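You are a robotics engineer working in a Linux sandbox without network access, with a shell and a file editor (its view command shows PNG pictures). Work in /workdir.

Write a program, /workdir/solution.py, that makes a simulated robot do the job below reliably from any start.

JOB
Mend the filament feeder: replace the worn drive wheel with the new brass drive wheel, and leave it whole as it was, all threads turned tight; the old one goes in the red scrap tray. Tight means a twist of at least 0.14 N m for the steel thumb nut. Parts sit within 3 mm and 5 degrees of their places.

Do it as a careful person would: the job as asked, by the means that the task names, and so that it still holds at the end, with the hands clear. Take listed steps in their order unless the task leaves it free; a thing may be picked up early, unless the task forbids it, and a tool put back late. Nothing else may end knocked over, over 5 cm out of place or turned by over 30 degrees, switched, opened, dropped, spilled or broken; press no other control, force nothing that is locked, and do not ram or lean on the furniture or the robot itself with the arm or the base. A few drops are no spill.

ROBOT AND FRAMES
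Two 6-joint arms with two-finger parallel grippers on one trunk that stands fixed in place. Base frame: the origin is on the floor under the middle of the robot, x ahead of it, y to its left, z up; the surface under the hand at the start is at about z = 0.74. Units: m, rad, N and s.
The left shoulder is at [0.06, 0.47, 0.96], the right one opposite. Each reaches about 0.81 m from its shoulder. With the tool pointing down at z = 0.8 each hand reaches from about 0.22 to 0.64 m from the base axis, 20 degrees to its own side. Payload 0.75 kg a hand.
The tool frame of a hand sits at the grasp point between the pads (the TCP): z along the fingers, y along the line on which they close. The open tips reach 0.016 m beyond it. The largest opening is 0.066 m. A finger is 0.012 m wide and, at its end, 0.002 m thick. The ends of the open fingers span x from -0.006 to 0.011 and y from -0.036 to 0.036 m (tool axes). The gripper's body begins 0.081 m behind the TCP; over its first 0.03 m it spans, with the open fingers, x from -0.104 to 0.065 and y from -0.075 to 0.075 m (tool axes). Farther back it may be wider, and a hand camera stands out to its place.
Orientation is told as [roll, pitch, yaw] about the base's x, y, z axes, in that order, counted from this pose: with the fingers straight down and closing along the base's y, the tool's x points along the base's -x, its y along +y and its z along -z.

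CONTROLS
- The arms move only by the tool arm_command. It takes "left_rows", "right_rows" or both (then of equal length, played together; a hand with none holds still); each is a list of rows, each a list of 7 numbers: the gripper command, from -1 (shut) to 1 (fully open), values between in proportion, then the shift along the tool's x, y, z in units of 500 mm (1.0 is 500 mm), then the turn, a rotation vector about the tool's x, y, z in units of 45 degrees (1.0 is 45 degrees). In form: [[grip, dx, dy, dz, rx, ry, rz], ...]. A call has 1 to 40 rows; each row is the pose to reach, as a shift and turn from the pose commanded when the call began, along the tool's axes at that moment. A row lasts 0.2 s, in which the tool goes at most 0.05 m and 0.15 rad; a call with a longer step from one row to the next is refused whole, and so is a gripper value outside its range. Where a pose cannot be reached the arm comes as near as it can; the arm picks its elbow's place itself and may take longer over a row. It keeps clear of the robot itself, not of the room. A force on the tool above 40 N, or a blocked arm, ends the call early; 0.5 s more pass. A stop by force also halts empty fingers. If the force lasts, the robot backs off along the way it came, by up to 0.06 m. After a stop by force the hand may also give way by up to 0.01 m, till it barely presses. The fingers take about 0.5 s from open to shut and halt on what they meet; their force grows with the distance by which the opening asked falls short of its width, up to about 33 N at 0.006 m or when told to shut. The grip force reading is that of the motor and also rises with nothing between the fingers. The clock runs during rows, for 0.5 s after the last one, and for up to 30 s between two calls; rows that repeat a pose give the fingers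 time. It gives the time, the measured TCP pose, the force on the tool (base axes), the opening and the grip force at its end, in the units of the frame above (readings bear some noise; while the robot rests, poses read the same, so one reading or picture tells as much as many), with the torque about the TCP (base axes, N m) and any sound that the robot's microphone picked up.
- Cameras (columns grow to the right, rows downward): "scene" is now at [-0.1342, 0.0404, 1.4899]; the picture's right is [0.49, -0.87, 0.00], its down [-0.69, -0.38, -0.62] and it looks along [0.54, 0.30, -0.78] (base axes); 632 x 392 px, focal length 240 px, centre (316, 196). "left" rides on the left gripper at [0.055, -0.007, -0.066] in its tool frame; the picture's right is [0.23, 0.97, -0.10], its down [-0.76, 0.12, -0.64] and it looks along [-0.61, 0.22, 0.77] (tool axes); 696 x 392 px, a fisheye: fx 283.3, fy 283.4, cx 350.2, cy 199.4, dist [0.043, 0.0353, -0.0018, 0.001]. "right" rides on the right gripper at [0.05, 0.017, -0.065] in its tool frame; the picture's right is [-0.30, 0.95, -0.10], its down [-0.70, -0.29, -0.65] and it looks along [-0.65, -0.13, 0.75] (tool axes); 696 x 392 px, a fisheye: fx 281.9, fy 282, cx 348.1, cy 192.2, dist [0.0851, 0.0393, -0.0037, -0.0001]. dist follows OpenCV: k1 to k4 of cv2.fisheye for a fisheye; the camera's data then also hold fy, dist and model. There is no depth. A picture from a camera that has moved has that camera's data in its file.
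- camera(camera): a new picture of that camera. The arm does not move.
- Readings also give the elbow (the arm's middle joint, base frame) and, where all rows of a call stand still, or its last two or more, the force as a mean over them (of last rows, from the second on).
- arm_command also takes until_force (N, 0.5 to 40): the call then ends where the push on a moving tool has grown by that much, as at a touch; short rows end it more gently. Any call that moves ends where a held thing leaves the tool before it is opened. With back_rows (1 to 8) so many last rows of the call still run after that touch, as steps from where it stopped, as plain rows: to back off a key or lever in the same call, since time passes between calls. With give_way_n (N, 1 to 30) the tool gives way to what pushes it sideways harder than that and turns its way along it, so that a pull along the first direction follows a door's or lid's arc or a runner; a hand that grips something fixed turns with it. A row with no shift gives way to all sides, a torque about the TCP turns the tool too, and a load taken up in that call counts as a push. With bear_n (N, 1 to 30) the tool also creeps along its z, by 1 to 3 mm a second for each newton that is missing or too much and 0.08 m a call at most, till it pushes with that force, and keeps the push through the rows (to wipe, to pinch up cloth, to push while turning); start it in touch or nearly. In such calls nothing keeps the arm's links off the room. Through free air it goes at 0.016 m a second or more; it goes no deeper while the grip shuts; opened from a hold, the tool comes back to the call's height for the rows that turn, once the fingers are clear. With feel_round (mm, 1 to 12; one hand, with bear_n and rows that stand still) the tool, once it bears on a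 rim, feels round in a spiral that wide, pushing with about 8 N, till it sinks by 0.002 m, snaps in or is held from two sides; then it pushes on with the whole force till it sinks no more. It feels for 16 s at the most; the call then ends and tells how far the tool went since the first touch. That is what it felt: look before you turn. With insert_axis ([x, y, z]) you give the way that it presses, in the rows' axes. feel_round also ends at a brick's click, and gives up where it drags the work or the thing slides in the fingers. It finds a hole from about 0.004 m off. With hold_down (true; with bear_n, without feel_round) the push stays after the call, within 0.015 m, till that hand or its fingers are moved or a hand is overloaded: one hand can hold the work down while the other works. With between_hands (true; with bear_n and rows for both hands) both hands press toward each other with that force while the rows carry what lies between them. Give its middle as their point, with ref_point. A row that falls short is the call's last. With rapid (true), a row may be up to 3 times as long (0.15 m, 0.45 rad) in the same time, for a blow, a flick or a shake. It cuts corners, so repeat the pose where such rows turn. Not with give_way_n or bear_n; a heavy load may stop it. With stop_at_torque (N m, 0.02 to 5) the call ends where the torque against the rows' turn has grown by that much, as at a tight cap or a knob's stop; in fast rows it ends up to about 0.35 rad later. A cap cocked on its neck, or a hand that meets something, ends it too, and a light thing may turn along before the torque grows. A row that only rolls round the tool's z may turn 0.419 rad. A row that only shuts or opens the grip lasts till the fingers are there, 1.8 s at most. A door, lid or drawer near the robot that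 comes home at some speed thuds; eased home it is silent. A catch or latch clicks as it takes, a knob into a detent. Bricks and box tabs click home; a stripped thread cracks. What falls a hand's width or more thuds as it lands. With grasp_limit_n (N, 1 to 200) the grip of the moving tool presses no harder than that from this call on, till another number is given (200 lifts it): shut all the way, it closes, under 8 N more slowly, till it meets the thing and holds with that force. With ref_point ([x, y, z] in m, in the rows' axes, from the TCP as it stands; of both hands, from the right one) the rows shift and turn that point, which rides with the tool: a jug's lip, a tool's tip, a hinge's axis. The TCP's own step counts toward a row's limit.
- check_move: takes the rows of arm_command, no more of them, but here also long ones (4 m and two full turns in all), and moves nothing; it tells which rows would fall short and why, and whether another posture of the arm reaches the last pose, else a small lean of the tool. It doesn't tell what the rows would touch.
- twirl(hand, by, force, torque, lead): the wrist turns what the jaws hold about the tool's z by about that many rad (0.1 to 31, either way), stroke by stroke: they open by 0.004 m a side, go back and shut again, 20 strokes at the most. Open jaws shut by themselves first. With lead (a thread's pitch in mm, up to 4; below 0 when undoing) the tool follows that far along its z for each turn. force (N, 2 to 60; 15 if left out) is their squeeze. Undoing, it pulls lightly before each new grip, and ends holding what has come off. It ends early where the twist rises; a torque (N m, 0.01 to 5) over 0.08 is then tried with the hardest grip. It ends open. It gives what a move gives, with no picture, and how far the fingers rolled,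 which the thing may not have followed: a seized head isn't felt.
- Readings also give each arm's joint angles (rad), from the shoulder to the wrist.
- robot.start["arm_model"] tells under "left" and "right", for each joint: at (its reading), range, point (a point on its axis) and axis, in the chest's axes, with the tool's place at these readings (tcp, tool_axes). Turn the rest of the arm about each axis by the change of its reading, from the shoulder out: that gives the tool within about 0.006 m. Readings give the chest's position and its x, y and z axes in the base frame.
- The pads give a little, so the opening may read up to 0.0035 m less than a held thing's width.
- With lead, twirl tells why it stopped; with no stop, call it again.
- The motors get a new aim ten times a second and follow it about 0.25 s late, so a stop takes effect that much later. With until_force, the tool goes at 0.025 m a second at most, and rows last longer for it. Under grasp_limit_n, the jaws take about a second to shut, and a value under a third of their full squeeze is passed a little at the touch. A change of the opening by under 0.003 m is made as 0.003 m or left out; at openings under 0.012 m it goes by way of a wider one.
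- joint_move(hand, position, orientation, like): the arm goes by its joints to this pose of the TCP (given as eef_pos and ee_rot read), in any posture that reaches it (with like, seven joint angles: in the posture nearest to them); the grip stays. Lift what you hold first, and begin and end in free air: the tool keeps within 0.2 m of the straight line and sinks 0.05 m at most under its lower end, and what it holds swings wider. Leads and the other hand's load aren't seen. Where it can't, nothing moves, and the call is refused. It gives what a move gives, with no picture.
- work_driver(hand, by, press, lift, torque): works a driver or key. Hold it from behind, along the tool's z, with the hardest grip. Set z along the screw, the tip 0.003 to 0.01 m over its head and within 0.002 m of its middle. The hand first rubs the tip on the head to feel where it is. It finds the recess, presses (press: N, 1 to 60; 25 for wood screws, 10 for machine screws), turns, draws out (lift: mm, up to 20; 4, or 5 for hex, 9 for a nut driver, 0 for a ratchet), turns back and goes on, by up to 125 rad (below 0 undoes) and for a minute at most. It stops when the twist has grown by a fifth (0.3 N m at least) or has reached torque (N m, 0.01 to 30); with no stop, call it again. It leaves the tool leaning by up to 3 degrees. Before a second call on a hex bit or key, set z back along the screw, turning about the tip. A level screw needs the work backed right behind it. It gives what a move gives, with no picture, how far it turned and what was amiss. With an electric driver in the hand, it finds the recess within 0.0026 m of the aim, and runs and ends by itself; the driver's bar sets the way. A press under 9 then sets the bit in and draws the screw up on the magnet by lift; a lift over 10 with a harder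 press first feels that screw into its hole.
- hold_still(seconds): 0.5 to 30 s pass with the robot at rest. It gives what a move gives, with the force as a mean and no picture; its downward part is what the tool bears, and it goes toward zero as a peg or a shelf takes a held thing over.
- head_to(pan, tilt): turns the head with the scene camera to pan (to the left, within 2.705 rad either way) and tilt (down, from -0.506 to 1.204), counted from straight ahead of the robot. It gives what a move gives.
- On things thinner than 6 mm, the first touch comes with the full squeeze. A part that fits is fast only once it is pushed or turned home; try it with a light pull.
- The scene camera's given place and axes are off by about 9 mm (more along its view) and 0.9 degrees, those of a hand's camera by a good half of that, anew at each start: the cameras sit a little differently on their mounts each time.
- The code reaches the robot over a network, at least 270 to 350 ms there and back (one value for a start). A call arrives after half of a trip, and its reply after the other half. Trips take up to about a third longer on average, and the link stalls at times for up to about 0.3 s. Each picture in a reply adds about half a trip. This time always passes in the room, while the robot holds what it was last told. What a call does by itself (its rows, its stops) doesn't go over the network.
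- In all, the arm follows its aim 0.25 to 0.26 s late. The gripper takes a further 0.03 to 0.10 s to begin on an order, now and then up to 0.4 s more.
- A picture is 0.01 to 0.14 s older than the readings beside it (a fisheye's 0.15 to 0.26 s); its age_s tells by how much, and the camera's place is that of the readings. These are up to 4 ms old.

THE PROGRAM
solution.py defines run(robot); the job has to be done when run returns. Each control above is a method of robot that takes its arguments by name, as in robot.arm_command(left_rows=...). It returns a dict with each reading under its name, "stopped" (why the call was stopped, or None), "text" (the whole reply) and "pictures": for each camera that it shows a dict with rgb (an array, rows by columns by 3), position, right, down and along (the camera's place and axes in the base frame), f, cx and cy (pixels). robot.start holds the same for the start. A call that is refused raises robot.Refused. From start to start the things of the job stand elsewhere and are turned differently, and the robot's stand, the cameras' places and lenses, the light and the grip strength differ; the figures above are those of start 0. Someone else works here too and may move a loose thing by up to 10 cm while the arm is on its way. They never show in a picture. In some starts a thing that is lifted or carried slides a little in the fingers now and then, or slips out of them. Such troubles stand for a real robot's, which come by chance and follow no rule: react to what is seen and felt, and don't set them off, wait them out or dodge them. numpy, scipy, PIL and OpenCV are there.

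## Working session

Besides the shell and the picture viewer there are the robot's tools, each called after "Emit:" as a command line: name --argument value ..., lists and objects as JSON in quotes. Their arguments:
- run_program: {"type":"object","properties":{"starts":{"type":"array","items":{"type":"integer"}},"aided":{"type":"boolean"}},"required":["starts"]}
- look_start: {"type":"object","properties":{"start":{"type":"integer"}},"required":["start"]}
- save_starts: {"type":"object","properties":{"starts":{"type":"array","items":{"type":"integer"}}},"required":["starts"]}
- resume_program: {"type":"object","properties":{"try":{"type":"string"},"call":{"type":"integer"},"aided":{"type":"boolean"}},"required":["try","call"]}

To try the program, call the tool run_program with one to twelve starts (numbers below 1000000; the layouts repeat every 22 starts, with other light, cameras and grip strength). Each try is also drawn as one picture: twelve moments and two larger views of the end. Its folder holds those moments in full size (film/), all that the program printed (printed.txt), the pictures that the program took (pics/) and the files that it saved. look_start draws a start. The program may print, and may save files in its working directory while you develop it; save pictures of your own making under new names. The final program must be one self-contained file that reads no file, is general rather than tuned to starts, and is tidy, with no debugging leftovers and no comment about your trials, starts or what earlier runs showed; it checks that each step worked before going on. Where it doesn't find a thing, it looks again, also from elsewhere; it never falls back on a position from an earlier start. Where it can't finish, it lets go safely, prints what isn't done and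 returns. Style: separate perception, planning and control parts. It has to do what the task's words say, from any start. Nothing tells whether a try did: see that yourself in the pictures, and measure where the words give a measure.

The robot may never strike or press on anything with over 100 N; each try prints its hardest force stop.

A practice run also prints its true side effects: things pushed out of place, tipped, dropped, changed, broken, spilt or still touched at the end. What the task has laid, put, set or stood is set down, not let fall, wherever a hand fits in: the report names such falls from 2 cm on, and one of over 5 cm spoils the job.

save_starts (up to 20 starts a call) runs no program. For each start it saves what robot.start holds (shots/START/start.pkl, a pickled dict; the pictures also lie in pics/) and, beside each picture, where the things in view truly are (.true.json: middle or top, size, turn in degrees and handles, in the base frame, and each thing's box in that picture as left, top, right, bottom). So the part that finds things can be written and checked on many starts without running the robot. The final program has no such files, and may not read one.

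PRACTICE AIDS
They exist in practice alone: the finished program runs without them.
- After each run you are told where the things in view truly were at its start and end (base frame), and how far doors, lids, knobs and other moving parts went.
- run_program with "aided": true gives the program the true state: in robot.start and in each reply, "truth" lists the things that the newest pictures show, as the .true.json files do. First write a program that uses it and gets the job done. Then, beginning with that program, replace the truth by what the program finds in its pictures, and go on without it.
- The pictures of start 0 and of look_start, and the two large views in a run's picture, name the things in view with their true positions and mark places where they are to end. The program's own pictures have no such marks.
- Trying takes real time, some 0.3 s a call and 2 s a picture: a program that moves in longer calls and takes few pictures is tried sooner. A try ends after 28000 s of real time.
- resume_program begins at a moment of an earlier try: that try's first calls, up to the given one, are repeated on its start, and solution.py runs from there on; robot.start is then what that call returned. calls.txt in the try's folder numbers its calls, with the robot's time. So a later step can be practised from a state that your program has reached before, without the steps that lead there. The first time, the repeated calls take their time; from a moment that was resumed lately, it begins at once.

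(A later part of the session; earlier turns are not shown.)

```bash
cd /workdir && cat src/70_hand.py src/75_fitter.py
```

```text
# ======================================================================================
# Control: a hand that looks, travels, takes and sets down.
# ======================================================================================

class Hand:
    """An arm with its gripper and camera. The hold is the pose of the held part in the tool frame."""

    HOVER = 32.0

    def __init__(self, robot, side, bench):
        self.robot, self.side, self.bench = robot, side, bench
        self.arm, self.mount = Arm(robot, side), Mount(robot.start, side)
        self.home = pose_of(self.arm.shoulder + (240, 0 if side == "left" else 70, -30), tool_axes(0.0))
        self.held = self.hold = None

    def own_screens(self, without=None):
        screens = [(finger_solids(self.arm.gap), self.arm.pose)]
        if self.held not in (None, without):
            screens.append((self.bench.solids_of(self.held), self.arm.pose @ self.hold))
        return screens

    def look(self, without=None):
        """A new picture, in which everything known is screened off, but for the part looked for."""
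        reply = self.robot.camera(camera=self.side)
        looked(self, reply, without)  #dev
        return View(reply["pictures"][self.side], self.arm.pose @ self.mount.pose, self.bench.table,
                    self.own_screens(without) + self.bench.things(without))

    def see_fingers(self):
        for opening in (24.0, WIDEST):
            self.arm.grip(opening)
            self.mount.see_fingers(self.look(), self.arm.gap)

    def fit_feeder(self, view, pose, shift, turn, reach, without=None):
        return view.fit(self.bench.feeder_solids(without), pose, shift, turn, reach,
                        self.bench.scale * Site.PIVOT, screens=self.own_screens())

    def see_feeder(self, view):
        """The feeder's pose as this arm finds it from where it is now."""
        fit = self.fit_feeder(view, self.bench.site.pose, 0.8, 0.004, 6)
        log('  feeder', pose_gap(raised(self.bench.site.pose, 100), fit.placed @ pose_of(100 * UP)) * [1, 1, 1, 1e3, 1e3, 1e3], 'sup %.2f n %d' % (fit.support, fit.count))  #dev
        return fit.placed if fit.support > 0.6 and fit.count > 40 else self.bench.site.pose

    def see_hold(self, view):
        """Finds how the held part sits between the fingers, where it may have slid."""
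        solids, pivot, tool = self.bench.solids_of(self.held), transform(inverse(self.hold), PAD), self.arm.pose
        fits = [view.fit(solids, tool @ self.hold, (1.0, 0.5, 0.5), (0.01, 0.02, 0.01), 6, pivot, tool[:3, :3])]
        fits += [view.fit(solids, tool @ turned(self.hold, (0, turn, 0), PAD), (4, 0.7, 4), (0.02, 0.1, 0.02), 25,
                          pivot, tool[:3, :3]) for turn in (-0.4, -0.2, 0.0, 0.2, 0.4)]
        scores = [view.evidence(solids, fit) + 0.19 * (fit is fits[0]) for fit in fits]
        log('  hold', (pose_gap(self.hold, inverse(tool) @ fits[np.argmax(scores)].placed) * [1, 1, 1, 1e3, 1e3, 1e3]).round(1), np.array(scores), 'SLID' * bool(np.argmax(scores)))  #dev
        if max(scores) > 1.3:
            self.hold = inverse(tool) @ fits[np.argmax(scores)].placed

    def room(self, gap, without=None, loaded=False):
        points = hand_points(gap, self.mount.pose[:3, 3])
        if loaded and self.held:
            corners = self.bench.scale * self.held.kind.corners
            points = np.vstack([points, transform(self.hold, corners[::len(corners) // 40 + 1])])
        return Room(self.bench.things(without) + [self.bench.surroundings()], self.bench.table, points)

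    def grasp_at(self, part, pose, holds=None, lift=HOVER, spin_freely=False):
        """The best way for this hand to take or leave a part at a pose, or None."""
        kind, scale, tilt = part.kind, self.bench.scale, part.kind.nearest_tilt(pose)
        return best_grasp(self.arm, self.room(opening_for(kind, scale), part), pose,
                          holds_for(kind, scale, tilt) if holds is None else holds,
                          HEADINGS if spin_freely or kind.spins_freely(tilt) else [0.0], lift)

    def vantage(self, target, height):
        """A pose with room around it from which the camera sees a point, or None."""
        room, bearing = self.room(self.arm.gap), heading_of(target - self.arm.shoulder)
        for above in (height, height + 50, height + 110):
            for turn in sorted(HEADINGS[::2], key=abs):
                tool = viewpoint(self.arm, target, bearing + turn, max(0.0, 0.36 * above - 28), above)
                if tool is not None and min(room.at(tool)) > 12:
                    eye = (tool @ self.mount.pose)[:3, 3]
                    things = [Body(solids, shifted(pose, -eye)) for solids, pose in room.things]
                    if first_hits(things, unit([target - eye]))[0][0] > np.linalg.norm(target - eye) - 25:
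                        return tool
        return None

    def travel(self, goal):
        if not self.arm.aim_known:
            self.arm.jump(self.arm.joints)
        self.arm.drive(route(self.arm, self.room(self.arm.gap, loaded=True), goal))
        self.check_held()
        log('  travel %.1f' % distance(self.arm.pose, goal))  #dev
        if distance(self.arm.pose, goal) > 20:
            self.arm.aim_known = False
            raise Mishap(f"the {self.side} hand did not get where it was sent")

    def feels(self, part):
        widths = self.bench.scale * np.array([*part.kind.widths, part.kind.height])
        return np.abs(self.arm.gap + 1.3 - widths).min() < 2.5 and not self.arm.is_shut

    def check_held(self):
        if self.held and self.arm.is_shut:
            raise Mishap(f"the {self.held.kind.name} slipped out of the fingers")

    def open_for(self, part):
        self.arm.grip(opening_for(part.kind, self.bench.scale))

    def shut_on(self, part, pose):
        """Grips a part that stands between the fingers at about a pose."""
        self.arm.grip(0.0)
        if not self.feels(part):
            raise Mishap(f"the fingers did not close on the {part.kind.name}")
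        self.hold = inverse(self.arm.pose) @ pose
        if abs(self.hold[1, 2]) < 0.5:
            self.hold = turned(self.hold, turn_between(self.hold[:3, 2], self.hold[:3, 2] * (1, 0, 1)), PAD)
            self.hold[1, 3] = 0.0

    def close_on(self, part, tool, hold):
        """Comes down from straight above a part and grips it."""
        height = self.arm.pose[2, 3] - tool[2, 3]
        self.arm.settle(raised(tool, height), 2.0, 4.0, 0.04)
        self.arm.slide(tool, 6.0, free=True)
        self.arm.settle(tool, 0.9, 1.0, 0.02)
        log('  closing', part.kind.name, pose_gap(tool, self.arm.pose)[:3], 'lean %.2f roll %.2f slack %.0f' % (angle_between(tool[:3, 2], -UP), self.arm.roll, self.arm.slack(tool)))  #dev
        if self.arm.pose[2, 3] > tool[2, 3] + 3.0:
            raise Mishap(f"the fingers did not get down beside the {part.kind.name}")
        self.shut_on(part, tool @ hold)
        log('  gripped', part.kind.name, 'gap %.1f' % self.arm.gap, pose_gap(tool, self.arm.pose)[:3])  #dev

    def let_go(self, part, rise):
        """Opens the fingers and lifts them clear."""
        self.arm.relax()
        self.open_for(part)
        self.held = None
        self.arm.slide(raised(self.arm.pose, rise), 8.0, free=True)

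    def rise_by(self, height):
        """Goes straight up. A held part that does not come along is let go."""
        part, start = self.held, self.arm.pose
        self.arm.slide(raised(start, min(height, 22)), 6.0, free=True)
        if part and distance(self.arm.pose, start) < min(height, 22) - 11:
            part.place, part.pose, part.misses = "lost", self.arm.pose @ self.hold, part.misses + 1
            self.let_go(part, self.HOVER)
            raise Mishap(f"the {part.kind.name} is caught under something")
        if height > 22:
            self.arm.slide(raised(start, height), 6.0, free=True)

    def spot(self, part, view, point):
        """Notes how a part lies in a close view of a point. Tells whether it is there."""
        scale = self.bench.scale
        places = sorted(spot_parts(view, part.kind, scale), key=lambda place: level_distance(place[:3, 3], point))
        pose = find_part(view, part.kind, scale, places[:3], part.pose if part.place == "loose" else None)
        if pose is None or any(level_distance(pose[:3, 3], other.pose[:3, 3]) < 12 and other.kind is part.kind
                               for other in self.bench.loose_parts(part)):
            part.place = "lost"
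            return False
        if not part.kind.is_round and pose[:3, 0] @ part.pose[:3, 0] < 0:
            pose = pose @ pose_of(axes=rotation(np.pi * UP))
        part.place, part.pose = "loose", pose
        return True

    def pick(self, part, grasp):
        """Takes a loose part, if it still lies as the grasp supposes. Tells whether it did."""
        self.open_for(part)
        self.travel(raised(grasp.tool, self.HOVER))
        expected, tilt = grasp.tool @ grasp.hold, part.tilt
        if not self.spot(part, self.look(part), expected[:3, 3]) or part.tilt != tilt:
            return False
        if part.kind.spins_freely(tilt):
            part.pose = pose_of(part.pose[:3, 3], expected[:3, :3])
        gap = pose_gap(expected, part.pose)
        if np.linalg.norm(gap[:3]) > 7 or np.linalg.norm(gap[3:]) > 0.15:
            return False
        part.misses += 1
        self.close_on(part, part.pose @ inverse(grasp.hold), grasp.hold)
        self.held, part.place = part, "hand"
        self.rise_by(22)
        self.check_held()
        part.misses = 0
        return True

    def rake(self, part, tool, shift):
        """Slides a part along with the shut fingers, which start from a pose and press down lightly."""
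        self.arm.grip(0.0)
        self.travel(raised(tool, 25))
        self.arm.slide(raised(tool, -5), 3.0)
        log('  rake', pose_gap(tool, self.arm.pose)[:3], self.arm.force, shift, 'lean %.2f' % angle_between(tool[:3, 2], -UP), 'at', transform(inverse(part.pose) @ tool, TIP))  #dev
        part.place, part.pose = "lost", shifted(part.pose, 0.7 * shift)
        self.arm.slide(shifted(tool, shift - 5 * UP), 4.0, until_force=18)
        self.arm.slide(raised(self.arm.pose, 25), 6.0, free=True)

    def set_down(self, pose):
        """Lowers the held part from just above a pose onto it, and leaves it there."""
        part = self.held
        self.arm.settle(raised(pose, 24) @ inverse(self.hold), 3.0, 25.0, 0.1)
        self.arm.slide(raised(pose, -2.5) @ inverse(self.hold), 3.0)
        self.check_held()
        log('  down', pose_gap(pose, self.arm.pose @ self.hold)[:3], self.arm.force)  #dev
        if (self.arm.pose @ self.hold)[2, 3] > pose[2, 3] + 7:
            self.bench.taken_spots.append((pose[:3, 3], 15))
            raise Mishap(f"something is in the way of the {part.kind.name}")
        part.leave(pose, self.bench.scale)
        self.let_go(part, self.HOVER)

    def park(self, poses):
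        """Sets the held part down in the first of the poses that this hand reaches."""
        part = self.held
        grasp = next(filter(None, (self.grasp_at(part, pose, [self.hold]) for pose in poses)), None)
        if grasp is None:
            raise Mishap(f"there is no free place for the {part.kind.name}")
        pose = grasp.tool @ grasp.hold
        self.travel(raised(grasp.tool, self.HOVER))
        self.see_hold(self.look(part))
        if not is_bare(self.look(), pose[:3, 3], part.kind.radius + 20):
            self.bench.taken_spots.append((pose[:3, 3], 15))
            raise Mishap(f"the place meant for the {part.kind.name} is no longer free")
        self.set_down(pose)


# ======================================================================================
# Control: work on the feeder.
# ======================================================================================

class Fitter:
    """Takes parts off the feeder's pins and fits them on again with one hand."""

    NUT_TRAVEL, RISE_PER_RADIAN = 5.0, 0.8 / (2 * np.pi)
    TIGHT, WRIST_FRICTION, JAM = 0.14, 0.05, 25.0
    AIMS = ((-1, 0), (-1, 0), (-2, 0), (-1, 1.3), (-1, -1.3), (0.3, 0), (-2, 1.3), (-2, -1.3), (-3.2, 0), (1.5, 0))

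    def __init__(self, hand):
        self.hand, self.arm, self.bench = hand, hand.arm, hand.bench

    def pin_length(self, part):
        """How far a part has to rise from its seat to be off its pin."""
        return self.bench.scale * (PIN_TOP - part.seat[2])

    def headroom(self, part):
        return self.pin_length(part) + 14

    def grasp_for(self, part, holds=None):
        grasp = self.hand.grasp_at(part, self.bench.seat_of(part), holds, self.headroom(part))
        if grasp is None:
            raise Mishap(f"the seat of the {part.kind.name} cannot be reached")
        return grasp

    def inspect(self, part):
        """Brings the open fingers over a part's seat and measures how high it stands on its pin.

        Gives the grasp at the seat, or None if the part is not on its pin.
        """
        grasp, solids = self.grasp_for(part), self.bench.solids_of(part)
        self.hand.open_for(part)
        for extra in (0, 20):
            self.hand.travel(raised(grasp.tool, self.headroom(part) + extra))
            view = self.hand.look(part)
            tool = self.hand.see_feeder(view) @ inverse(self.bench.site.pose) @ grasp.tool
            seat = tool @ grasp.hold
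            fits = [view.fit(solids, raised(seat, rise), (0.4, 0.4, 3.0), 0.01, 8) for rise in (part.rise, 0, 5, 10)]
            fit = max(fits, key=lambda fit: view.evidence(solids, fit) + 0.1 * (fit is fits[0]))
            log('  on seat', part.kind.name, pose_gap(seat, fit.placed)[:3], 'sup %.2f n %d e %.2f' % (fit.support, fit.count, view.evidence(solids, fit)), 'lean %.2f roll %.2f' % (angle_between(grasp.tool[:3, 2], -UP), self.arm.roll))  #dev
            if view.evidence(solids, fit) > 1.0:
                part.place, part.rise = "feeder", max(0.0, fit.placed[2, 3] - seat[2, 3])
                return Grasp(tool, grasp.hold, grasp.cost)
        return None

    def hover_over(self, part):
        grasp = self.inspect(part)
        if grasp is None:
            part.place, part.pose = "lost", self.bench.seat_of(part)
            raise Mishap(f"the {part.kind.name} is not on its pin")
        return grasp

    def draw(self, part, pull):
        """Draws the gripped part off its pin, with no more than about so many newtons. Tells whether it came."""
        arm, start = self.arm, self.arm.pose
        for height in range(8, 8 + int(pull), 5):
            arm.slide(raised(start, height), 50.0)
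            log('  pull', height, '%.1f' % (arm.pose[2, 3] - start[2, 3]), arm.force, 'gap %.1f' % arm.gap)  #dev
            if arm.pose[2, 3] > start[2, 3] + 3.0 or -arm.force[2] > pull:
                break
        if arm.pose[2, 3] <= start[2, 3] + 3.0 or not self.hand.feels(part):
            arm.slide(start, 5.0)
            return False
        tip = raised(start, self.pin_length(part) - part.rise - 5)
        if tip[2, 3] > arm.pose[2, 3] + 3:
            arm.slide(tip, 4.0, until_force=self.JAM)
        self.hand.held, part.place, part.pose = part, "hand", None
        self.hand.check_held()
        arm.slide(raised(start, self.headroom(part) - part.rise), 4.0, free=True)
        self.hand.check_held()
        return True

    def take_off(self, part):
        grasp = self.hover_over(part)
        self.hand.close_on(part, raised(grasp.tool, part.rise * part.stands_proud), grasp.hold)
        if not self.draw(part, 30.0):
            raise Mishap(f"the {part.kind.name} does not come off")

    def put_on(self, part):
        """Threads the held part onto its pin, lowers it as far as it goes and lets go. Tells whether it went on.

        A part that meets the pin's end is swept away from the shoulder, so it is aimed a little short.
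        """
        arm, hand, length = self.arm, self.hand, self.pin_length(part)
        outward = rotation(heading_of(self.bench.seat_of(part)[:3, 3] - arm.shoulder) * UP)
        for miss in self.AIMS:
            grasp = self.grasp_for(part, [hand.hold])
            hand.travel(raised(grasp.tool, length + 12))
            view = hand.look(part)
            hand.see_hold(view)
            if angle_between(hand.hold[:3, 2], grasp.hold[:3, 2]) > 0.08:
                continue
            seat = hand.see_feeder(view) @ inverse(self.bench.site.pose) @ grasp.tool @ grasp.hold
            tool = shifted(seat @ inverse(hand.hold), outward @ (*miss, 0))
            arm.settle(raised(tool, length + 6), 0.5, 2.0, 0.1 if part.kind.is_round else 0.008, hand.hold[:3, 3], 6)
            arm.ease(raised(tool, length - 9), hand.hold[:3, 3], 2.0)
            hand.check_held()
            log('  thread', miss, pose_gap(raised(seat, length), arm.pose @ hand.hold)[:3], arm.force, 'lean %.2f slack %.0f' % (angle_between(tool[:3, 2], -UP), arm.slack(tool)))  #dev
            if arm.pose[2, 3] < tool[2, 3] + length - 2.3:
                break
            arm.slide(raised(tool, length + 12), 4.0, free=True)
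        else:
            return False
        part.place, part.rise, hand.held = "feeder", self.NUT_TRAVEL * (part.kind is NUT), None
        arm.slide(raised(tool, part.rise - 4), 4.0, until_force=self.JAM)
        if part.kind is not NUT:
            part.rise = max(0.0, arm.pose[2, 3] - tool[2, 3])
        log('  seated', pose_gap(seat, arm.pose @ hand.hold)[:3], arm.force)  #dev
        hand.let_go(part, self.headroom(part))
        return True

    def press_home(self, part):
        """Presses on a part with the shut fingertips, harder and harder, until it snaps onto its pin."""
        arm, grasp = self.arm, self.hover_over(part)
        top = transform(grasp.tool @ grasp.hold, self.bench.scale * part.kind.height * UP)
        tool = shifted(grasp.tool, top - transform(grasp.tool, TIP))
        arm.settle(raised(tool, 12), 1.2, 3.0, 0.1)
        arm.grip(0.0)
        arm.slide(tool, 3.0)
        for _ in range(24):
            log('  press', pose_gap(tool, arm.pose)[:3], arm.force, arm.heard)  #dev
            if "snap" in arm.heard or arm.force[2] > 34:
                break
            arm.push(-3 * UP)
        arm.slide(raised(tool, 14), 5.0, free=True)
        if "snap" not in arm.heard:
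            raise Mishap(f"the {part.kind.name} did not snap home")
        part.rise = 0.0

    def straddle(self, nut):
        """Brings the open fingers down around a nut. Gives the swing that turns it."""
        arm, grasp = self.arm, self.hover_over(nut)
        middle = transform(grasp.tool @ grasp.hold, self.bench.scale * 9.5 * UP)
        swing = best_swing(arm, self.hand.room(arm.opening, nut), middle)
        if swing is None:
            raise Mishap("there is no way to turn a nut")
        self.hand.travel(swing.at(0.0, 22))
        arm.slide(swing.at(0.0, nut.rise), 5.0, free=True)
        log('  straddle pitch %.2f' % swing.pitch, 'slack %.0f' % arm.slack(swing.at(swing.span)))  #dev
        return swing

    def sweep(self, swing, start, angle, **options):
        """Swings the hand from a pose about a nut. Tells whether it got all the way."""
        if not swing.pitch:
            return self.arm.send(rolls(self.arm.aim, -angle), **options)
        steps = np.linspace(0, angle, int(abs(angle) / 0.11) + 2)[1:]
        return self.arm.follow([turned(start, step * UP, swing.middle) for step in steps], **options)

    def regrip(self, nut, swing, angle):
        """Opens the fingers, swings them to an angle and shuts them on the nut again."""
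        arm, now = self.arm, wrapped(heading_of(self.arm.pose[:3, 1]) - np.pi / 2 - swing.heading)
        self.hand.open_for(nut)
        self.sweep(swing, swing.at(now, nut.rise), angle - now)
        log('  back', pose_gap(swing.at(angle, nut.rise), arm.pose)[:3], arm.force)  #dev
        arm.settle(swing.at(angle, nut.rise), 1.2, 2.0, 0.15, Swing.GRIP)
        seat = swing.middle - self.bench.scale * 9.5 * UP
        self.hand.shut_on(nut, pose_of(seat + nut.rise * UP, rotation((swing.heading + angle) * UP)))

    def unscrew(self, nut):
        """Runs a nut up its stud, stroke by stroke, and keeps hold of it once a light pull brings it off."""
        swing, travel = self.straddle(nut), self.bench.scale * self.NUT_TRAVEL
        step = 2 * swing.span * self.RISE_PER_RADIAN
        for _ in range(int(1.5 * travel / step)):
            self.regrip(nut, swing, -swing.span)
            self.sweep(swing, self.arm.pose, 2 * swing.span)
            log('  stroke', '%.1f' % nut.rise, pose_gap(swing.at(swing.span, nut.rise), self.arm.pose)[:3], self.arm.force, self.arm.torque)  #dev
            nut.rise = min(nut.rise + step, travel)
            if nut.rise < travel - 1.8:
                self.arm.relax()
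            elif self.draw(nut, 5.0):
                return
        raise Mishap("a nut does not come off")

    def screw_down(self, nut):
        for _ in range(4):
            self.run_down(nut)
            if self.tighten(nut):
                return
        raise Mishap("a nut did not get tight")

    def run_down(self, nut):
        """Runs a nut down its stud, stroke by stroke, until it stops."""
        arm, swing = self.arm, self.straddle(nut)
        step = 2 * swing.span * self.RISE_PER_RADIAN
        for _ in range(int((nut.rise + 3) / step)):
            self.regrip(nut, swing, swing.span)
            arm.slide(raised(arm.pose, -1.5), 3.0)
            if not self.sweep(swing, raised(arm.pose, -1.0), -min(2 * swing.span, 5.0), stop_at_torque=0.12):
                break
            log('  stroke', '%.1f' % nut.rise, pose_gap(swing.at(-swing.span, nut.rise), arm.pose)[:3], arm.force, arm.torque)  #dev
            nut.rise = max(nut.rise - step, 0.0)
            arm.relax()
        self.hand.let_go(nut, 22)

    def tighten(self, nut):
        """Twists a nut that is down, each time with a fresh grip. Tells whether it bore well over the twist asked."""
        swing, best = self.straddle(nut), 0.0
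        for angle, margin in ((0.2, 1.6), (0.6, 1.5), (-0.2, 1.4), (0.4, 1.25)):
            self.regrip(nut, swing, angle)
            best = max(best, self.twist())
            log('  tighten %.2f' % best, 'gap %.1f' % self.arm.gap)  #dev
            if best > margin * self.TIGHT or nut.rise > 2.5:
                break
            self.arm.relax()
        self.hand.let_go(nut, 22)
        return best > margin * self.TIGHT

    def twist(self):
        """Turns on by small steps, till twice the twist asked for or till the pads slip. Gives the twist reached."""
        arm, twists, best = self.arm, [0.0], 0.0
        while len(twists) < 12 and best < 2 * self.TIGHT and twists[-1] > best - 0.1:
            arm.send([turned(arm.aim, -0.03 * UP, transform(arm.aim, Swing.GRIP))] * 3)
            twists.append(arm.torque[2] - self.WRIST_FRICTION)
            best = max(best, np.mean(twists[-2:]))
            log('  twist', arm.torque, '%.3f' % arm.roll, arm.force)  #dev
        return best
```

```bash
cd /workdir && cat src/80_job.py src/60_arm.py
```

```text
# ======================================================================================
# The job.
# ======================================================================================

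class Job:
    ATTEMPTS = 8
    GAZES = ((0.08, 0.9), (0.5, 0.85), (-0.35, 0.85))
    NEAR_VIEWS = ((0.0, 30, 175), (0.0, 0, 80), (1.8, 0, 80), (-1.8, 0, 80), (-0.8, 120, 80), (0.8, 110, 80))
    FAR_VIEWS = ((0.0, 220, 110), (-0.45, 190, 110), (0.0, 130, 110))

    def __init__(self, robot):
        self.robot, self.bench = robot, Bench()
        self.hands = [Hand(robot, side, self.bench) for side in ("left", "right")]
        self.active = self.fitter = self.gaze = self.trouble = None
        self.head_error = np.eye(4)

    def overview(self, gaze=GAZES[0], screens=()):
        if gaze != self.gaze:
            self.robot.head_to(pan=gaze[0], tilt=gaze[1])
            self.gaze = gaze
        reply = self.robot.camera(camera="scene")
        view = View(reply["pictures"]["scene"], None, self.bench.table)
        looked(self, reply, None)  #dev
        return View(reply["pictures"]["scene"], view.pose @ self.head_error, self.bench.table, screens)

    def look_around(self, find):
        """Turns the head until something is found. Gives the last view, and what was found or None."""
        self.use(None)
        for gaze in self.GAZES:
            view = self.overview(gaze)
            found = find(view)
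            if found is not None:
                break
        return view, found

    def use(self, hand):
        """Gives the table over to one hand, or to none; the other waits at home."""
        if self.active not in (None, hand):
            self.active.travel(self.active.home)
        self.active = hand
        if hand and hand.side not in self.bench.site.sightings:
            self.calibrate(hand)
        return hand

    def calibrate(self, hand):
        """Shows the feeder to a hand from several sides. The first hand to do so also measures it."""
        site, first = self.bench.site, hand is self.fitter.hand
        views = self.NEAR_VIEWS if first else self.FAR_VIEWS
        for turn, back, height in views:
            target = transform(site.pose, site.scale * Site.PIVOT)
            tool = viewpoint(hand.arm, target, heading_of(target - hand.arm.shoulder) + turn, back, height)
            if tool is None or min(hand.room(hand.arm.gap).at(tool)) < 8:
                log('  skipped view', turn, back, height, tool is None)  #dev
                continue
            hand.travel(tool)
            view, guesses = hand.look(), [site.pose]
            if first and hand.side not in site.sightings:
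                guesses.append(turned(site.pose, np.pi * UP, target))
            fits = [hand.fit_feeder(view, guess, 10.0, 0.06, reach) for guess in guesses for reach in (50, 12)]
            fits = [hand.fit_feeder(view, fit.placed, 10.0, 0.06, 8) for fit in fits]
            log('  view', [(round(f.support, 2), f.count) for f in fits])  #dev
            fit = max(fits, key=lambda fit: fit.support)
            if fit.support > 0.6 and fit.count > 40:
                site.add(fit, hand.arm, hand.mount, fixed=not first)
        if len(site.sightings.get(hand.side, ())) < len(views) / 2:
            site.sightings.pop(hand.side, None)
            raise Mishap(f"the {hand.side} hand's camera did not make out the feeder")

    def survey(self):
        """Finds the feeder, the leaflet, the tray and the free room on the table."""
        bench = self.bench
        leaflet_view, bench.leaflet = self.look_around(find_leaflet)
        view, rough = self.look_around(lambda view: find_feeder(view, bench.scale))
        if rough is None:
            raise Mishap("the feeder is not to be seen")
        bench.site, bench.tray = Site(rough), find_tray(view)
        self.fitter = Fitter(min(self.hands, key=lambda hand: level_distance(hand.arm.shoulder, rough[:3, 3])))
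        self.use(self.fitter.hand)
        view.table = leaflet_view.table = bench.table
        better = find_feeder(view, bench.scale)
        seen, true = (transform(inverse(view.pose) @ pose, 100 * UP)
                      for pose in (rough if better is None else better, bench.site.pose))
        self.head_error = self.head_error @ pose_of(axes=rotation(turn_between(seen, true)))
        view.pose, leaflet_view.pose = view.told_pose @ self.head_error, leaflet_view.told_pose @ self.head_error
        bench.leaflet = find_leaflet(leaflet_view) or bench.leaflet
        bench.tray, bench.room = find_tray(view), free_room(view)

    def look_at(self, point, part, height):
        """A view of a point from above, and the hand that took it; the fitter's hand goes first."""
        for hand in sorted(self.hands, key=lambda hand: max(level_distance(hand.arm.shoulder, point), 570)
                           - 40 * (hand is self.fitter.hand)):
            if hand.vantage(point, height) is not None:
                self.use(hand).arm.grip(WIDEST)
                tool = hand.vantage(point, height)
                if tool is not None:
                    hand.travel(tool)
                    return hand, hand.look(part)
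        return None, None

    def wide_views(self, part):
        """Views in which a lost part may show, the likeliest first."""
        bench, feeder = self.bench, self.bench.site.pose[:3, 3]
        if part.pose is not None:
            yield self.look_at(np.r_[part.pose[:2, 3], bench.table], part, 190)[1]
        self.use(None)
        yield self.overview(self.GAZES[0], bench.things(part))
        for offset in [(52, 25, 0), (52, -25, 0)] + [95 * direction(heading) for heading in HEADINGS[::4]]:
            yield self.look_at(feeder + offset, part, 130)[1]
        for gaze in self.GAZES[1:]:
            self.use(None)
            yield self.overview(gaze, bench.things(part))
        for point in sorted(Grid(feeder[:2], (120, 480), 240).points(bench.table).reshape(-1, 3),
                            key=lambda point: level_distance(point, feeder)):
            yield self.look_at(point, part, 190)[1]

    def search(self, part):
        """Looks for a lost part, and takes a close look at whatever might be it."""
        last = (self.bench.site.pose if part.pose is None else part.pose)[:3, 3]
        if part.pose is not None and level_distance(last, self.bench.seat_of(part)[:3, 3]) < 12:
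            if self.use(self.fitter.hand) and self.fitter.inspect(part):
                return
        tried = []
        for view in filter(None, self.wide_views(part)):
            points = [place[:3, 3] for place in spot_parts(view, part.kind, self.bench.scale)]
            points = [point for point in points if all(level_distance(point, other) > 15 for other in tried)]
            log('  maybe', np.round(points).tolist())  #dev
            for point in sorted(points, key=lambda point: level_distance(point, last) + 3 * point[2])[:4]:
                tried.append(point)
                hand, close = self.look_at(point, part, 70)
                if hand and hand.spot(part, close, point):
                    return
        raise Mishap(f"the {part.kind.name} is nowhere to be seen")

    def rests_for(self, part, tilt, hand, holds):
        """Poses on free spots from which a hand can take a part again in one of the holds."""
        for spot in self.bench.free_spots(part):
            if 300 < level_distance(spot, hand.arm.shoulder) < 550:
                pose = pose_of(spot) @ part.kind.resting(tilt, self.bench.scale)
                grasp = hand.grasp_at(part, pose, holds, spin_freely=True)
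                if grasp:
                    yield grasp.tool @ grasp.hold

    def empty_hand(self):
        """Sets down what the working hand holds."""
        hand = self.active
        if hand and hand.held:
            hand.park(self.rests_for(hand.held, hand.held.tilt, hand, [hand.hold]))

    def handiest(self, part, pose, lift=Hand.HOVER):
        """The hand that gets at a part in a pose most easily, and its grasp; both are None if no hand does."""
        for holds in (None, awkward_holds(part.kind, self.bench.scale, part.kind.nearest_tilt(pose))):
            options = [(hand, hand.grasp_at(part, pose, holds, lift)) for hand in self.hands]
            options = [(hand, grasp) for hand, grasp in options if grasp]
            if options:
                return min(options, key=lambda option: option[1].cost + 3 * (option[0] is not self.fitter.hand))
        return None, None

    def rake_for(self, part):
        """A hand that can slide a part out into the open, with its first pose and its shift; else None."""
        bench = self.bench
        shifts = ways_out(bench.things(part), bench.table, part.kind, bench.scale, part.pose)
        for hand in sorted(self.hands, key=lambda hand: level_distance(hand.arm.shoulder, part.pose[:3, 3])):
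            rake = plan_rake(hand.arm, hand.room(0.0, part), part.kind, bench.scale, part.pose, shifts)
            if rake:
                return (hand, *rake)
        return None

    def take_anyhow(self, part):
        """Takes a loose part with whichever hand gets at it. If it cannot be gripped, slides it into the open."""
        hand, grasp = self.handiest(part, part.pose)
        rake = (hand is None or part.misses >= 2) and self.rake_for(part)
        if rake:
            part.misses = 0
            self.use(rake[0]).rake(part, *rake[1:])
        elif hand:
            self.use(hand).pick(part, grasp)
        else:
            part.place = "lost"
            raise Mishap(f"no hand gets at the {part.kind.name}")

    def fetch(self, part, hand, wanted, lift):
        """Gets a part into a hand about as the grasp wanted at its goal has it. Gives the grasp to leave it there.

        A part that the hand cannot take that way is first moved to a free spot, by either hand. One that
        has fallen over is tipped up: taken with the hand leaning one way and set down with it leaning the other.
        """
        goal = wanted.tool @ wanted.hold
        for _ in range(16):
            if part.place == "lost":
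                self.search(part)
            if part.place == "feeder":
                raise Mishap(f"the {part.kind.name} has fallen onto its pin")
            grasp = hand.held is part and hand.grasp_at(part, goal, [hand.hold], lift)
            if grasp and grasp.cost < wanted.cost + 6:
                return grasp
            tilt = part.tilt
            lean = min(max(PITCHES), tilt / 2) if abs(tilt - tilt_of(goal)) > 0.3 else 0.0
            holds = holds_for(part.kind, self.bench.scale, tilt, [-lean]) if lean else [wanted.hold]
            log('  fetch', part.place, 'tilt %.2f lean %.2f' % (tilt, lean))  #dev
            if part.place == "hand":
                self.active.park(self.rests_for(part, tilt, hand, holds))
                continue
            grasp = hand.grasp_at(part, part.pose, holds)
            if grasp is None or part.misses >= 2:
                self.take_anyhow(part)
            elif self.use(hand).pick(part, grasp) and lean:
                hand.park(self.rests_for(part, tilt - 2 * lean, hand, [hand.hold]))
        raise Mishap(f"the {part.kind.name} could not be taken the right way")

    def remove(self, part):
        if part.place == "lost":
            self.search(part)
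        if part.place == "feeder":
            self.use(self.fitter.hand)
            if part.kind is NUT:
                self.fitter.unscrew(part)
            else:
                self.fitter.take_off(part)

    def lay_aside(self, part):
        """Takes a part off the feeder and sets it down on the table."""
        self.remove(part)
        if part.place == "loose" and part.pose[2, 3] > self.bench.table + 40:
            self.take_anyhow(part)
            if part.place != "hand":
                raise Mishap(f"the {part.kind.name} has fallen onto the feeder")
        self.empty_hand()

    def scrap(self, part):
        """Takes a part off the feeder and sets it down in the tray."""
        bench = self.bench
        self.remove(part)
        bench.tray = bench.tray or self.look_around(find_tray)[1]
        if bench.tray is None:
            raise Mishap("the scrap tray is not to be seen")
        if part.place == "loose" and bench.tray.holds(part.pose[:3, 3]):
            if not part.fell or not any(hand.grasp_at(part, part.pose) for hand in self.hands):
                return
        stand = bench.tray.pose
        goal = raised(stand, Tray.FLOOR) @ part.kind.resting(part.tilt, bench.scale)
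        hand, grasp = self.handiest(part, goal, 45)
        if hand is None:
            raise Mishap("no hand reaches into the scrap tray")
        grasp = self.fetch(part, hand, grasp, 45)
        hand.travel(raised(grasp.tool, 45))
        view = hand.look(part)
        hand.see_hold(view)
        bench.tray = refit_tray(view, bench.tray)
        if bench.tray is None or level_distance(bench.tray.pose[:3, 3], stand[:3, 3]) > 30:
            raise Mishap("the scrap tray is no longer where it stood")
        hand.set_down(shifted(grasp.tool @ grasp.hold, bench.tray.pose[:3, 3] - stand[:3, 3]))
        view = hand.look(part)
        found, bench.tray = hand.spot(part, view, part.pose[:3, 3]), refit_tray(view, bench.tray)
        if not (found and bench.tray and bench.tray.holds(part.pose[:3, 3])):
            raise Mishap(f"the {part.kind.name} is not to be seen in the tray")

    def install(self, part):
        """Puts a part on its pin, makes it fast and checks that it sits down on its seat."""
        fitter = self.fitter
        if part.place == "lost":
            self.search(part)
        if part.place != "feeder":
            fitter.arm.heard = ""
            self.fetch(part, fitter.hand, fitter.grasp_for(part), fitter.headroom(part))
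            if not fitter.put_on(part):
                self.empty_hand()
                raise Mishap(f"the {part.kind.name} does not go onto its pin")
        if part.kind is NUT:
            fitter.screw_down(part)
        if part.kind is KNOB:
            fitter.press_home(part)
        fitter.hover_over(part)
        if part.stands_proud:
            self.remove(part)
            raise Mishap(f"the {part.kind.name} did not sit down on its seat")
        part.rise = 0.0

    def recover(self):
        """After a mishap, brings the working hand back into free air."""
        hand = self.active
        if hand is None:
            return
        if hand.held and hand.arm.is_shut:
            last = hand.arm.pose @ hand.hold
            hand.held.pose = pose_of(np.r_[last[:2, 3], self.bench.table], rotation(heading_of(last[:3, 0]) * UP))
            hand.held.place, hand.held.fell, hand.held = "lost", True, None
        hand.arm.relax()
        if not hand.held:
            hand.arm.grip(min(WIDEST, max(hand.arm.opening, hand.arm.gap + 12)))
        rise = self.bench.table + self.bench.scale * PIN_TOP + 45 - hand.arm.pose[2, 3]
        if rise > 0:
            hand.rise_by(min(rise, 70))

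    def attempt(self, step, *parts):
        """Does a step, and after a mishap takes it up again from what is then seen. Tells whether it got done."""
        for _ in range(self.ATTEMPTS):
            try:
                log('STEP', step.__name__, [p.kind.name for p in parts], 'call', CALLS[0])  #dev
                step(*parts)
                return True
            except (Mishap, ValueError) as mishap:
                log('MISHAP', mishap, 'call', CALLS[0], __import__('traceback').format_exc() * isinstance(mishap, ValueError))  #dev
                self.trouble = mishap
                with suppress(Mishap):
                    self.recover()
        return False

    def get_ready(self):
        for hand in self.hands:
            hand.arm.jump(hand.arm.joints_for(hand.home))
            hand.see_fingers()

    def stand_clear(self):
        self.empty_hand()
        self.use(None)

    def steps(self):
        bench = self.bench
        steps = [("get the hands ready", self.get_ready), ("find the feeder", self.survey),
                 ("find the brass drive wheel", self.search, bench.new)]
        steps += [(f"take off the {part.kind.name}", self.lay_aside, part)
                  for part in (bench.knob, *bench.nuts, bench.cover, bench.gear)]
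        steps += [("put the worn drive wheel in the scrap tray", self.scrap, bench.worn)]
        return steps + [(f"fit the {part.kind.name}", self.install, part)
                        for part in (bench.new, bench.gear, bench.cover, *bench.nuts, bench.knob)]

    def run(self):
        steps = self.steps()
        while steps and self.attempt(*steps[0][1:]):
            steps.pop(0)
        if steps:
            print(f"Stopped because {self.trouble}. Not done: {'; '.join(step[0] for step in steps)}.")
        else:
            print("The feeder is whole again with the brass drive wheel, and the worn one is in the scrap tray.")
        self.attempt(self.stand_clear)


def run(robot):
    Job(robot).run()


# ======================================================================================
# Control: one arm.
# ======================================================================================

class Mishap(Exception):
    """A step did not work out; it may be tried again."""


def continued(last, turn):
    """The same rotation as turn, written so that it follows on from the last one."""
    return min(turn, turn - 2 * np.pi * unit(turn), key=lambda vector: np.linalg.norm(vector - last))


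def rolls(pose, angle, step=0.4):
    """Poses that roll the tool about its own axis."""
    count = max(1, int(np.ceil(abs(angle) / step)))
    return [pose @ pose_of(axes=rotation(angle * (row + 1) / count * UP)) for row in range(count)]


class Arm:
    """Moves one arm so that its tool, not just its command, gets where it is wanted.

    Each joint truly stands off its reading by a bias. Its weight makes it sag from its command, and
    friction makes it trail by a play either way. The arm learns both and leads the command by them.
    """

    PLAY = np.array([5.5, 13.0, 7.5, 2.0, 1.5, 4.5]) / 1000
    DROOP = np.array([0.0, 0.04, 0.035, 0.0, 0.0, 0.0]) / 1000
    FINE_JOINTS = [1, 3, 4, 5]
    UNUSED_SPAN, UNUSED_RANGE = 4.0, np.array([0.08, 0.025, 0.08, 0.08, 0.08, 0.08])

    def __init__(self, robot, hand):
        self.robot, self.hand = robot, hand
        self.chain = Chain(robot.start, hand)
        self.bias, self.offset = np.zeros(6), np.zeros(3)
        self.sag, self.play = np.zeros(6), self.PLAY.copy()
        self.opening, self.heard, self.aim_known = WIDEST, "", False
        self.take(robot.start)
        self.aim = self.aim_for(self.joints)

    def call(self, control, **arguments):
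        try:
            self.take(getattr(self.robot, control)(**arguments))
        except self.robot.Refused as refusal:
            raise Mishap(f"a move was refused ({refusal})") from refusal

    def take(self, reply):
        """Keeps the readings of a reply."""
        def reading(name):
            return np.array(reply[f"{self.hand}_{name}"], float)

        joints = reading("joint angles")[self.chain.used]
        pose, jacobian = self.chain.forward(joints)
        rows, error = jacobian[:3], 1000 * reading("eef_pos") - pose[:3, 3]
        self.joints = joints + rows.T @ np.linalg.solve(rows @ rows.T + 400.0 ** 2 * np.eye(3), error)
        self.gap = 1000 * float(reading("finger_gap"))
        self.force, self.torque = reading("ft_force"), reading("wrist_torque")
        lines = reply.get("text", "").splitlines()
        self.stopped = reply.get("stopped") or "".join(line for line in lines if "out of reach" in line)
        self.heard += "".join(line for line in lines if line.startswith("heard"))
        took(self, reply)  #dev

    def pose_at(self, joints):
        return shifted(self.chain.forward(joints + self.bias)[0], self.offset)

    @property
    def pose(self):
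        return self.pose_at(self.joints)

    @property
    def shoulder(self):
        return self.chain.shoulder + self.offset

    @property
    def is_shut(self):
        """Whether the fingers are too close together to have any of the parts between them."""
        return self.gap < 8

    @property
    def roll(self):
        return self.joints[5] * self.chain.roll_sense

    def joints_for(self, pose, near=None):
        pose = shifted(pose, -self.offset)
        return self.chain.solve(pose, self.chain.rough(pose) if near is None else near + self.bias) - self.bias

    def slack(self, pose):
        """How much farther the wrist could reach than this pose needs."""
        return self.chain.span - self.UNUSED_SPAN - np.linalg.norm(transform(pose, self.chain.wrist) - self.shoulder)

    def reaches(self, pose):
        """Whether the arm takes this pose with no joint near its end and the wrist well bent."""
        joints = self.joints_for(pose)
        inside = np.abs(joints[:, None] - self.chain.limits).min(1) > self.UNUSED_RANGE
        return bool(inside.all()) and joints[4] > 0.35 and distance(self.pose_at(joints), pose) < 1.0

    def borne(self, joints):
        """The command that bears the arm's weight at these joint angles."""
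        return joints + self.sag + self.DROOP * self.chain.forward(joints)[1][2]

    def aim_for(self, joints, way=0.0):
        return self.chain.forward(self.borne(joints) + way * self.play)[0]

    def send(self, aims, **options):
        """Plays the aims as rows, in as many calls as they need. Tells whether all of them were played."""
        for first in range(0, len(aims), 40):
            part, rows, turn = aims[first:first + 40], [], np.zeros(3)
            for aim in part:
                local = inverse(self.aim) @ aim
                turn = continued(turn, rotation_vector(local[:3, :3]))
                rows.append(np.r_[2 * self.opening / WIDEST - 1, local[:3, 3] / 500, turn * 4 / np.pi].tolist())
            self.call("arm_command", **{self.hand + "_rows": rows}, **options)
            traced(self, part)  #dev
            self.aim = part[-1]
            if self.stopped:
                self.aim, self.aim_known = self.aim_for(self.joints), False
                if "stop_at_torque" not in options or self.is_shut:
                    raise Mishap(f"a move was stopped ({self.stopped})")
                return False
        return True

    def jump(self, joints):
        """Goes by the joints through free air; this also fixes where the command stands."""
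        like, aim = np.zeros(7), self.aim_for(joints)
        like[self.chain.used] = self.borne(joints)
        angles = Rotation.from_matrix(aim[:3, :3] @ TOOL_DOWN).as_euler("xyz")
        self.call("joint_move", hand=self.hand, position=(aim[:3, 3] / 1000).tolist(),
                  orientation=angles.tolist(), like=like.tolist())
        log('  jump', self.hand, ((self.joints - joints) * 1000).round())  #dev
        self.aim, self.aim_known = aim, not self.stopped

    def drive(self, path, free=True, **options):
        """Leads the joints along a path; after one in free air they rest in the middle of their play."""
        before = last = self.joints
        way, aims = np.zeros(6), [self.aim]
        for joints in path:
            moving = np.abs(joints - last) > 9e-4
            way = np.where(moving, np.sign(joints - last), way)
            last = np.where(moving, joints, last)
            aims += poses_along(aims[-1], self.aim_for(last, way), 48.0, 0.145)
        if free:
            aims += [aims[-1]] * 2 + [self.aim_for(last)]
        played = self.send(aims[1:], **options)
        if free and self.aim_known:
            short = np.clip(last - self.joints, -0.008, 0.008) * ((way != 0) | (np.abs(self.joints - before) > 0.002))
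            self.sag += 0.2 * short
            self.play = np.clip(self.play + 0.1 * way * short, 0.5 * self.PLAY, 1.6 * self.PLAY)
        return played

    def follow(self, poses, free=False, **options):
        path = [self.joints]
        for pose in poses:
            path.append(self.joints_for(pose, path[-1]))
        return self.drive(path[1:], free, **options)

    def slide(self, pose, step, free=False, **options):
        """A straight move, by a step to the row."""
        self.follow(poses_along(self.pose, pose, step, 0.06), free, **options)

    def trimmed(self, shift, twist, point):
        """Joints that shift a point of the tool a little, using the joints with the finest effect."""
        pose, jacobian = self.chain.forward(self.joints + self.bias)
        lever = pose[:3, :3] @ point
        rows = np.vstack([jacobian[:3] + np.cross(jacobian[3:].T, lever).T, 100 * jacobian[5]])[:, self.FINE_JOINTS]
        joints = self.joints.copy()
        joints[self.FINE_JOINTS] += np.linalg.solve(rows.T @ rows + 400 * np.eye(4), rows.T @ np.r_[shift, 100 * twist])
        return joints

    def ease(self, pose, point, step):
        """A short, straight move of a point of the tool, with the finest joints alone."""
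        shift = transform(pose, point) - transform(self.pose, point)
        count = int(np.linalg.norm(shift) / step) + 1
        self.drive(np.linspace(self.joints, self.trimmed(shift, 0.0, point), count + 1)[1:], False)

    def settle(self, pose, across=0.8, height=1.0, twist=0.03, point=PAD, tries=4):
        """Moves in free air, and corrects until a point of the tool is within tolerance."""
        for attempt in range(tries + 1):
            shift = transform(pose, point) - transform(self.pose, point)
            turn = pose_gap(self.pose, pose)[3:]
            askew = np.hypot(*turn[:2]) > 0.02
            there = np.hypot(*shift[:2]) < across and abs(shift[2]) < height and abs(turn[2]) < twist and not askew
            if there or attempt == tries:
                log('  settle', attempt, there, shift.round(1), (turn * 1000).round())  #dev
                return there
            if askew or np.linalg.norm(shift[:2]) > 2.5 or abs(shift[2]) > 5:
                self.slide(pose, 6.0, free=True)
            else:
                shift[2] *= abs(shift[2]) > 0.7 * height
                self.drive([self.trimmed(shift, turn[2] * (abs(turn[2]) > 0.4 * twist), point)])

    def push(self, shift):
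        """Shifts the command alone, which changes the force on what the tool touches."""
        self.send(poses_along(self.aim, shifted(self.aim, shift), 3.0))

    def relax(self):
        """Sets the command in the middle of the play, where the tool presses on nothing."""
        self.send(poses_along(self.aim, self.aim_for(self.joints), 10.0))

    def grip(self, opening):
        if opening != self.opening:
            self.opening = opening
            self.send([self.aim] * 2)
```

```bash
cd /workdir && ls runs | tail -30; cat dev/sum.sh dev/ctx.sh; grep -n "STEP install\|hold \|thread\|seated\|MISHAP" runs/042_start2003/log.txt | cut -c1-200 | head -70
```

```text
035_start454
035_start455
035_start456
035_start458
035_start459
036_start20
036_start21
036_start5016
036_start5018
036_start5019
036_start5023
036_start5024
036_start5025
036_start5028
036_start5030
036_start5033
036_start5035
039_start5023
040_start5023
041_start5023
042_start110
042_start113
042_start2003
042_start2023
042_start2028
042_start2031
042_start2037
042_start21
042_start220
042_start221
#!/bin/bash
for d in /workdir/runs/$(printf %03d $1)_start*; do echo "== ${d##*_} threads $(grep -c '  thread' $d/log.txt) slid $(grep -c SLID $d/log.txt) travelmax $(grep '  travel' $d/log.txt | sort -k2 -g | tail -1 | cut -c10-)"; awk '/^STEP/{s=$2 $3 $4} /MISHAP|Traceback|GAVE/{print "   ",s,$0}' $d/log.txt | sed 's/a move was stopped (stopped in //; s/; the commanded pose is now the measured one)//; s/MISHAP//; s/(left hand): //' | cut -c1-130; done
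#!/bin/bash
# ctx.sh run start pattern before after [max]
grep -v "settle\|stroke\|  feeder\|STOPPED\|  jump\|  travel" /workdir/runs/$(printf %03d $1)_start$2/log.txt | grep -m${6:-9} -B$4 -A$5 "$3" | sed 's/stopped in row/row/; s/; the commanded pose is now the measured one//; s/array//g; s/(left hand): //' | tr -s ' ' | cut -c1-170
57:  hold [-0.2  0.1  0.1  1.3  9.   0.6] [1.74 1.57 1.63 1.54 1.56 1.52] 
91:  hold [ 0.3 -0.   0.  -1.3 -3.  -0. ] [1.84 1.6  1.59 1.64 1.54 1.54] 
157:  hold [ 2.2 -0.4  0.6 -0.9 -0.9  0.1] [1.63 1.51 1.52 1.51 1.48 1.38] 
173:  hold [-0.6  0.1  0.2 -6.4 -2.8 -0. ] [2.33 2.15 2.15 2.15 2.15 2.14] 
189:  hold [ 0.2 -0.  -0.1 -0.8  6.3 -0.7] [2.1  1.63 1.89 1.88 1.89 1.26] 
206:  hold [ -0.2   0.    0.3  -5.8 -11.5  -0.1] [2.18 1.21 1.43 1.95 1.96 1.39] 
233:  hold [ -0.1  -0.2   0.6   1.2 -16.9  -0.4] [2.15 1.37 1.93 1.96 1.96 1.96] 
240:STEP install ['brass drive wheel'] call 257
252:  hold [ 0.5 -0.8  0.4  1.7 -5.7  0.3] [1.48 1.35 1.39 1.37 1.17 0.95] 
255:  thread (-1, 0) [ 2.37 -1.67  2.07] [-6.1  4.9  9.7] lean 0.11 slack 63
258:  hold [  -5.9    1.8    3.2  -31.5 -159.5   -2.1] [1.54 1.57 1.6  1.56 1.56 1.14] SLID
261:  hold [-0.   0.  -0.  -3.4  2.1 -0.7] [1.67 1.16 1.49 1.53 1.42 1.38] 
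264:  thread (-2, 0) [ 1.7  -0.32 -1.52] [-3.1  2.2  5.6] lean 0.27 slack 76
267:  hold [-0.1  0.2  0.  -5.  -2.8 -1.3] [1.71 1.21 1.53 1.67 1.56 1.2 ] 
270:  thread (-1, 1.3) [ 1.83  0.48 -2.03] [-6.6  4.3  6.9] lean 0.27 slack 76
273:  hold [ -0.4   0.1   0.1  -3.5 -16.1  -1.5] [1.66 1.18 1.62 1.64 1.48 1.56] 
276:  thread (-1, -1.3) [ 0.35 -1.34 -1.58] [-2.9  2.4  5.3] lean 0.29 slack 78
279:  hold [ -0.2   1.4   1.1 -46.7  22.5 -15.3] [1.64 1.13 1.6  1.7  1.55 1.45] SLID
282:  thread (0.3, 0) [ 2.1  -1.02 -3.14] [-4.7  2.5  3.8] lean 0.28 slack 84
283:  seated [ -9.29 -19.26   1.1 ] [-0.6 -5.6  3.3]
292:MISHAP the brass drive wheel is not on its pin call 308 
293:STEP install ['brass drive wheel'] call 310
338:  hold [ -2.1   0.3   6.2   1.  358.   -9.6] [1.4  1.09 1.46 1.96 1.98 1.95] SLID
352:  hold [ 1.2 -0.1 -0.2 -3.5  8.4 -6.9] [2.23 2.01 2.03 2.05 1.8  0.98] 
366:  hold [ 0.6  0.1 -0.2 -3.  -2.6  0.1] [2.08 1.4  1.71 1.91 1.94 1.89] 
369:  thread (-1, 0) [-0.16  0.47 -8.95] [-6.1  3.  -0.3] lean 0.00 slack 45
370:  seated [0.39 0.34 0.11] [ 2.6 -1.7 10.4]
375:STEP install ['white gear'] call 388
386:  hold [ 0.4 -0.1 -0.1  2.2 -5.7 -0. ] [2.12 1.54 1.92 1.91 1.93 1.56] 
389:  thread (-1, 0) [ 0.14 -0.22 -5.89] [-1.4  0.8  2.3] lean 0.01 slack 43
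390:  seated [ 0.49  0.01 -0.07] [-0.2  2.2  6.7]
395:STEP install ['cover'] call 409
406:  hold [-0.  -0.   4.8  8.1  2.4 -2.4] [2.32 1.62 2.14 2.13 2.13 2.13] 
409:  thread (-1, 0) [ -0.54  -0.1  -10.66] [-6.   4.   0.2] lean 0.01 slack 43
410:  seated [ 0.57 -0.48  0.1 ] [ 7.2 -5.8  1.1]
415:STEP install ['thumb nut'] call 427
426:  hold [ 0.6 -0.1  0.4 -0.  -3.9  0.2] [1.93 1.58 1.73 1.75 1.68 1.64] 
429:  thread (-1, 0) [-0.72  0.53 -3.65] [-4.4  3.7  5.6] lean 0.00 slack 66
430:  seated [-0.63  0.15  4.83] [-3.   2.9  5.1]
496:STEP install ['thumb nut'] call 533
507:  hold [-0.4  0.  -0.1 -2.  -8.1  0.2] [1.71 1.56 1.63 1.63 1.49 1.42] 
510:  thread (-1, 0) [ 0.53  0.07 -3.72] [-3.4  3.4  3.5] lean 0.09 slack 30
511:  seated [0.68 0.06 5.05] [ 6.5 -5.1  0.8]
607:STEP install ['red hand wheel'] call 714
618:  hold [-0.4  0.1  0.5  0.3  6.   0.9] [1.83 1.65 1.69 1.65 1.66 1.61] 
621:  thread (-1, 0) [-0.44  0.25 -6.3 ] [-6.5  5.1  2.9] lean 0.00 slack 41
622:  seated [0.05 0.11 0.86] [ 5.9 -3.8  1.1]
```

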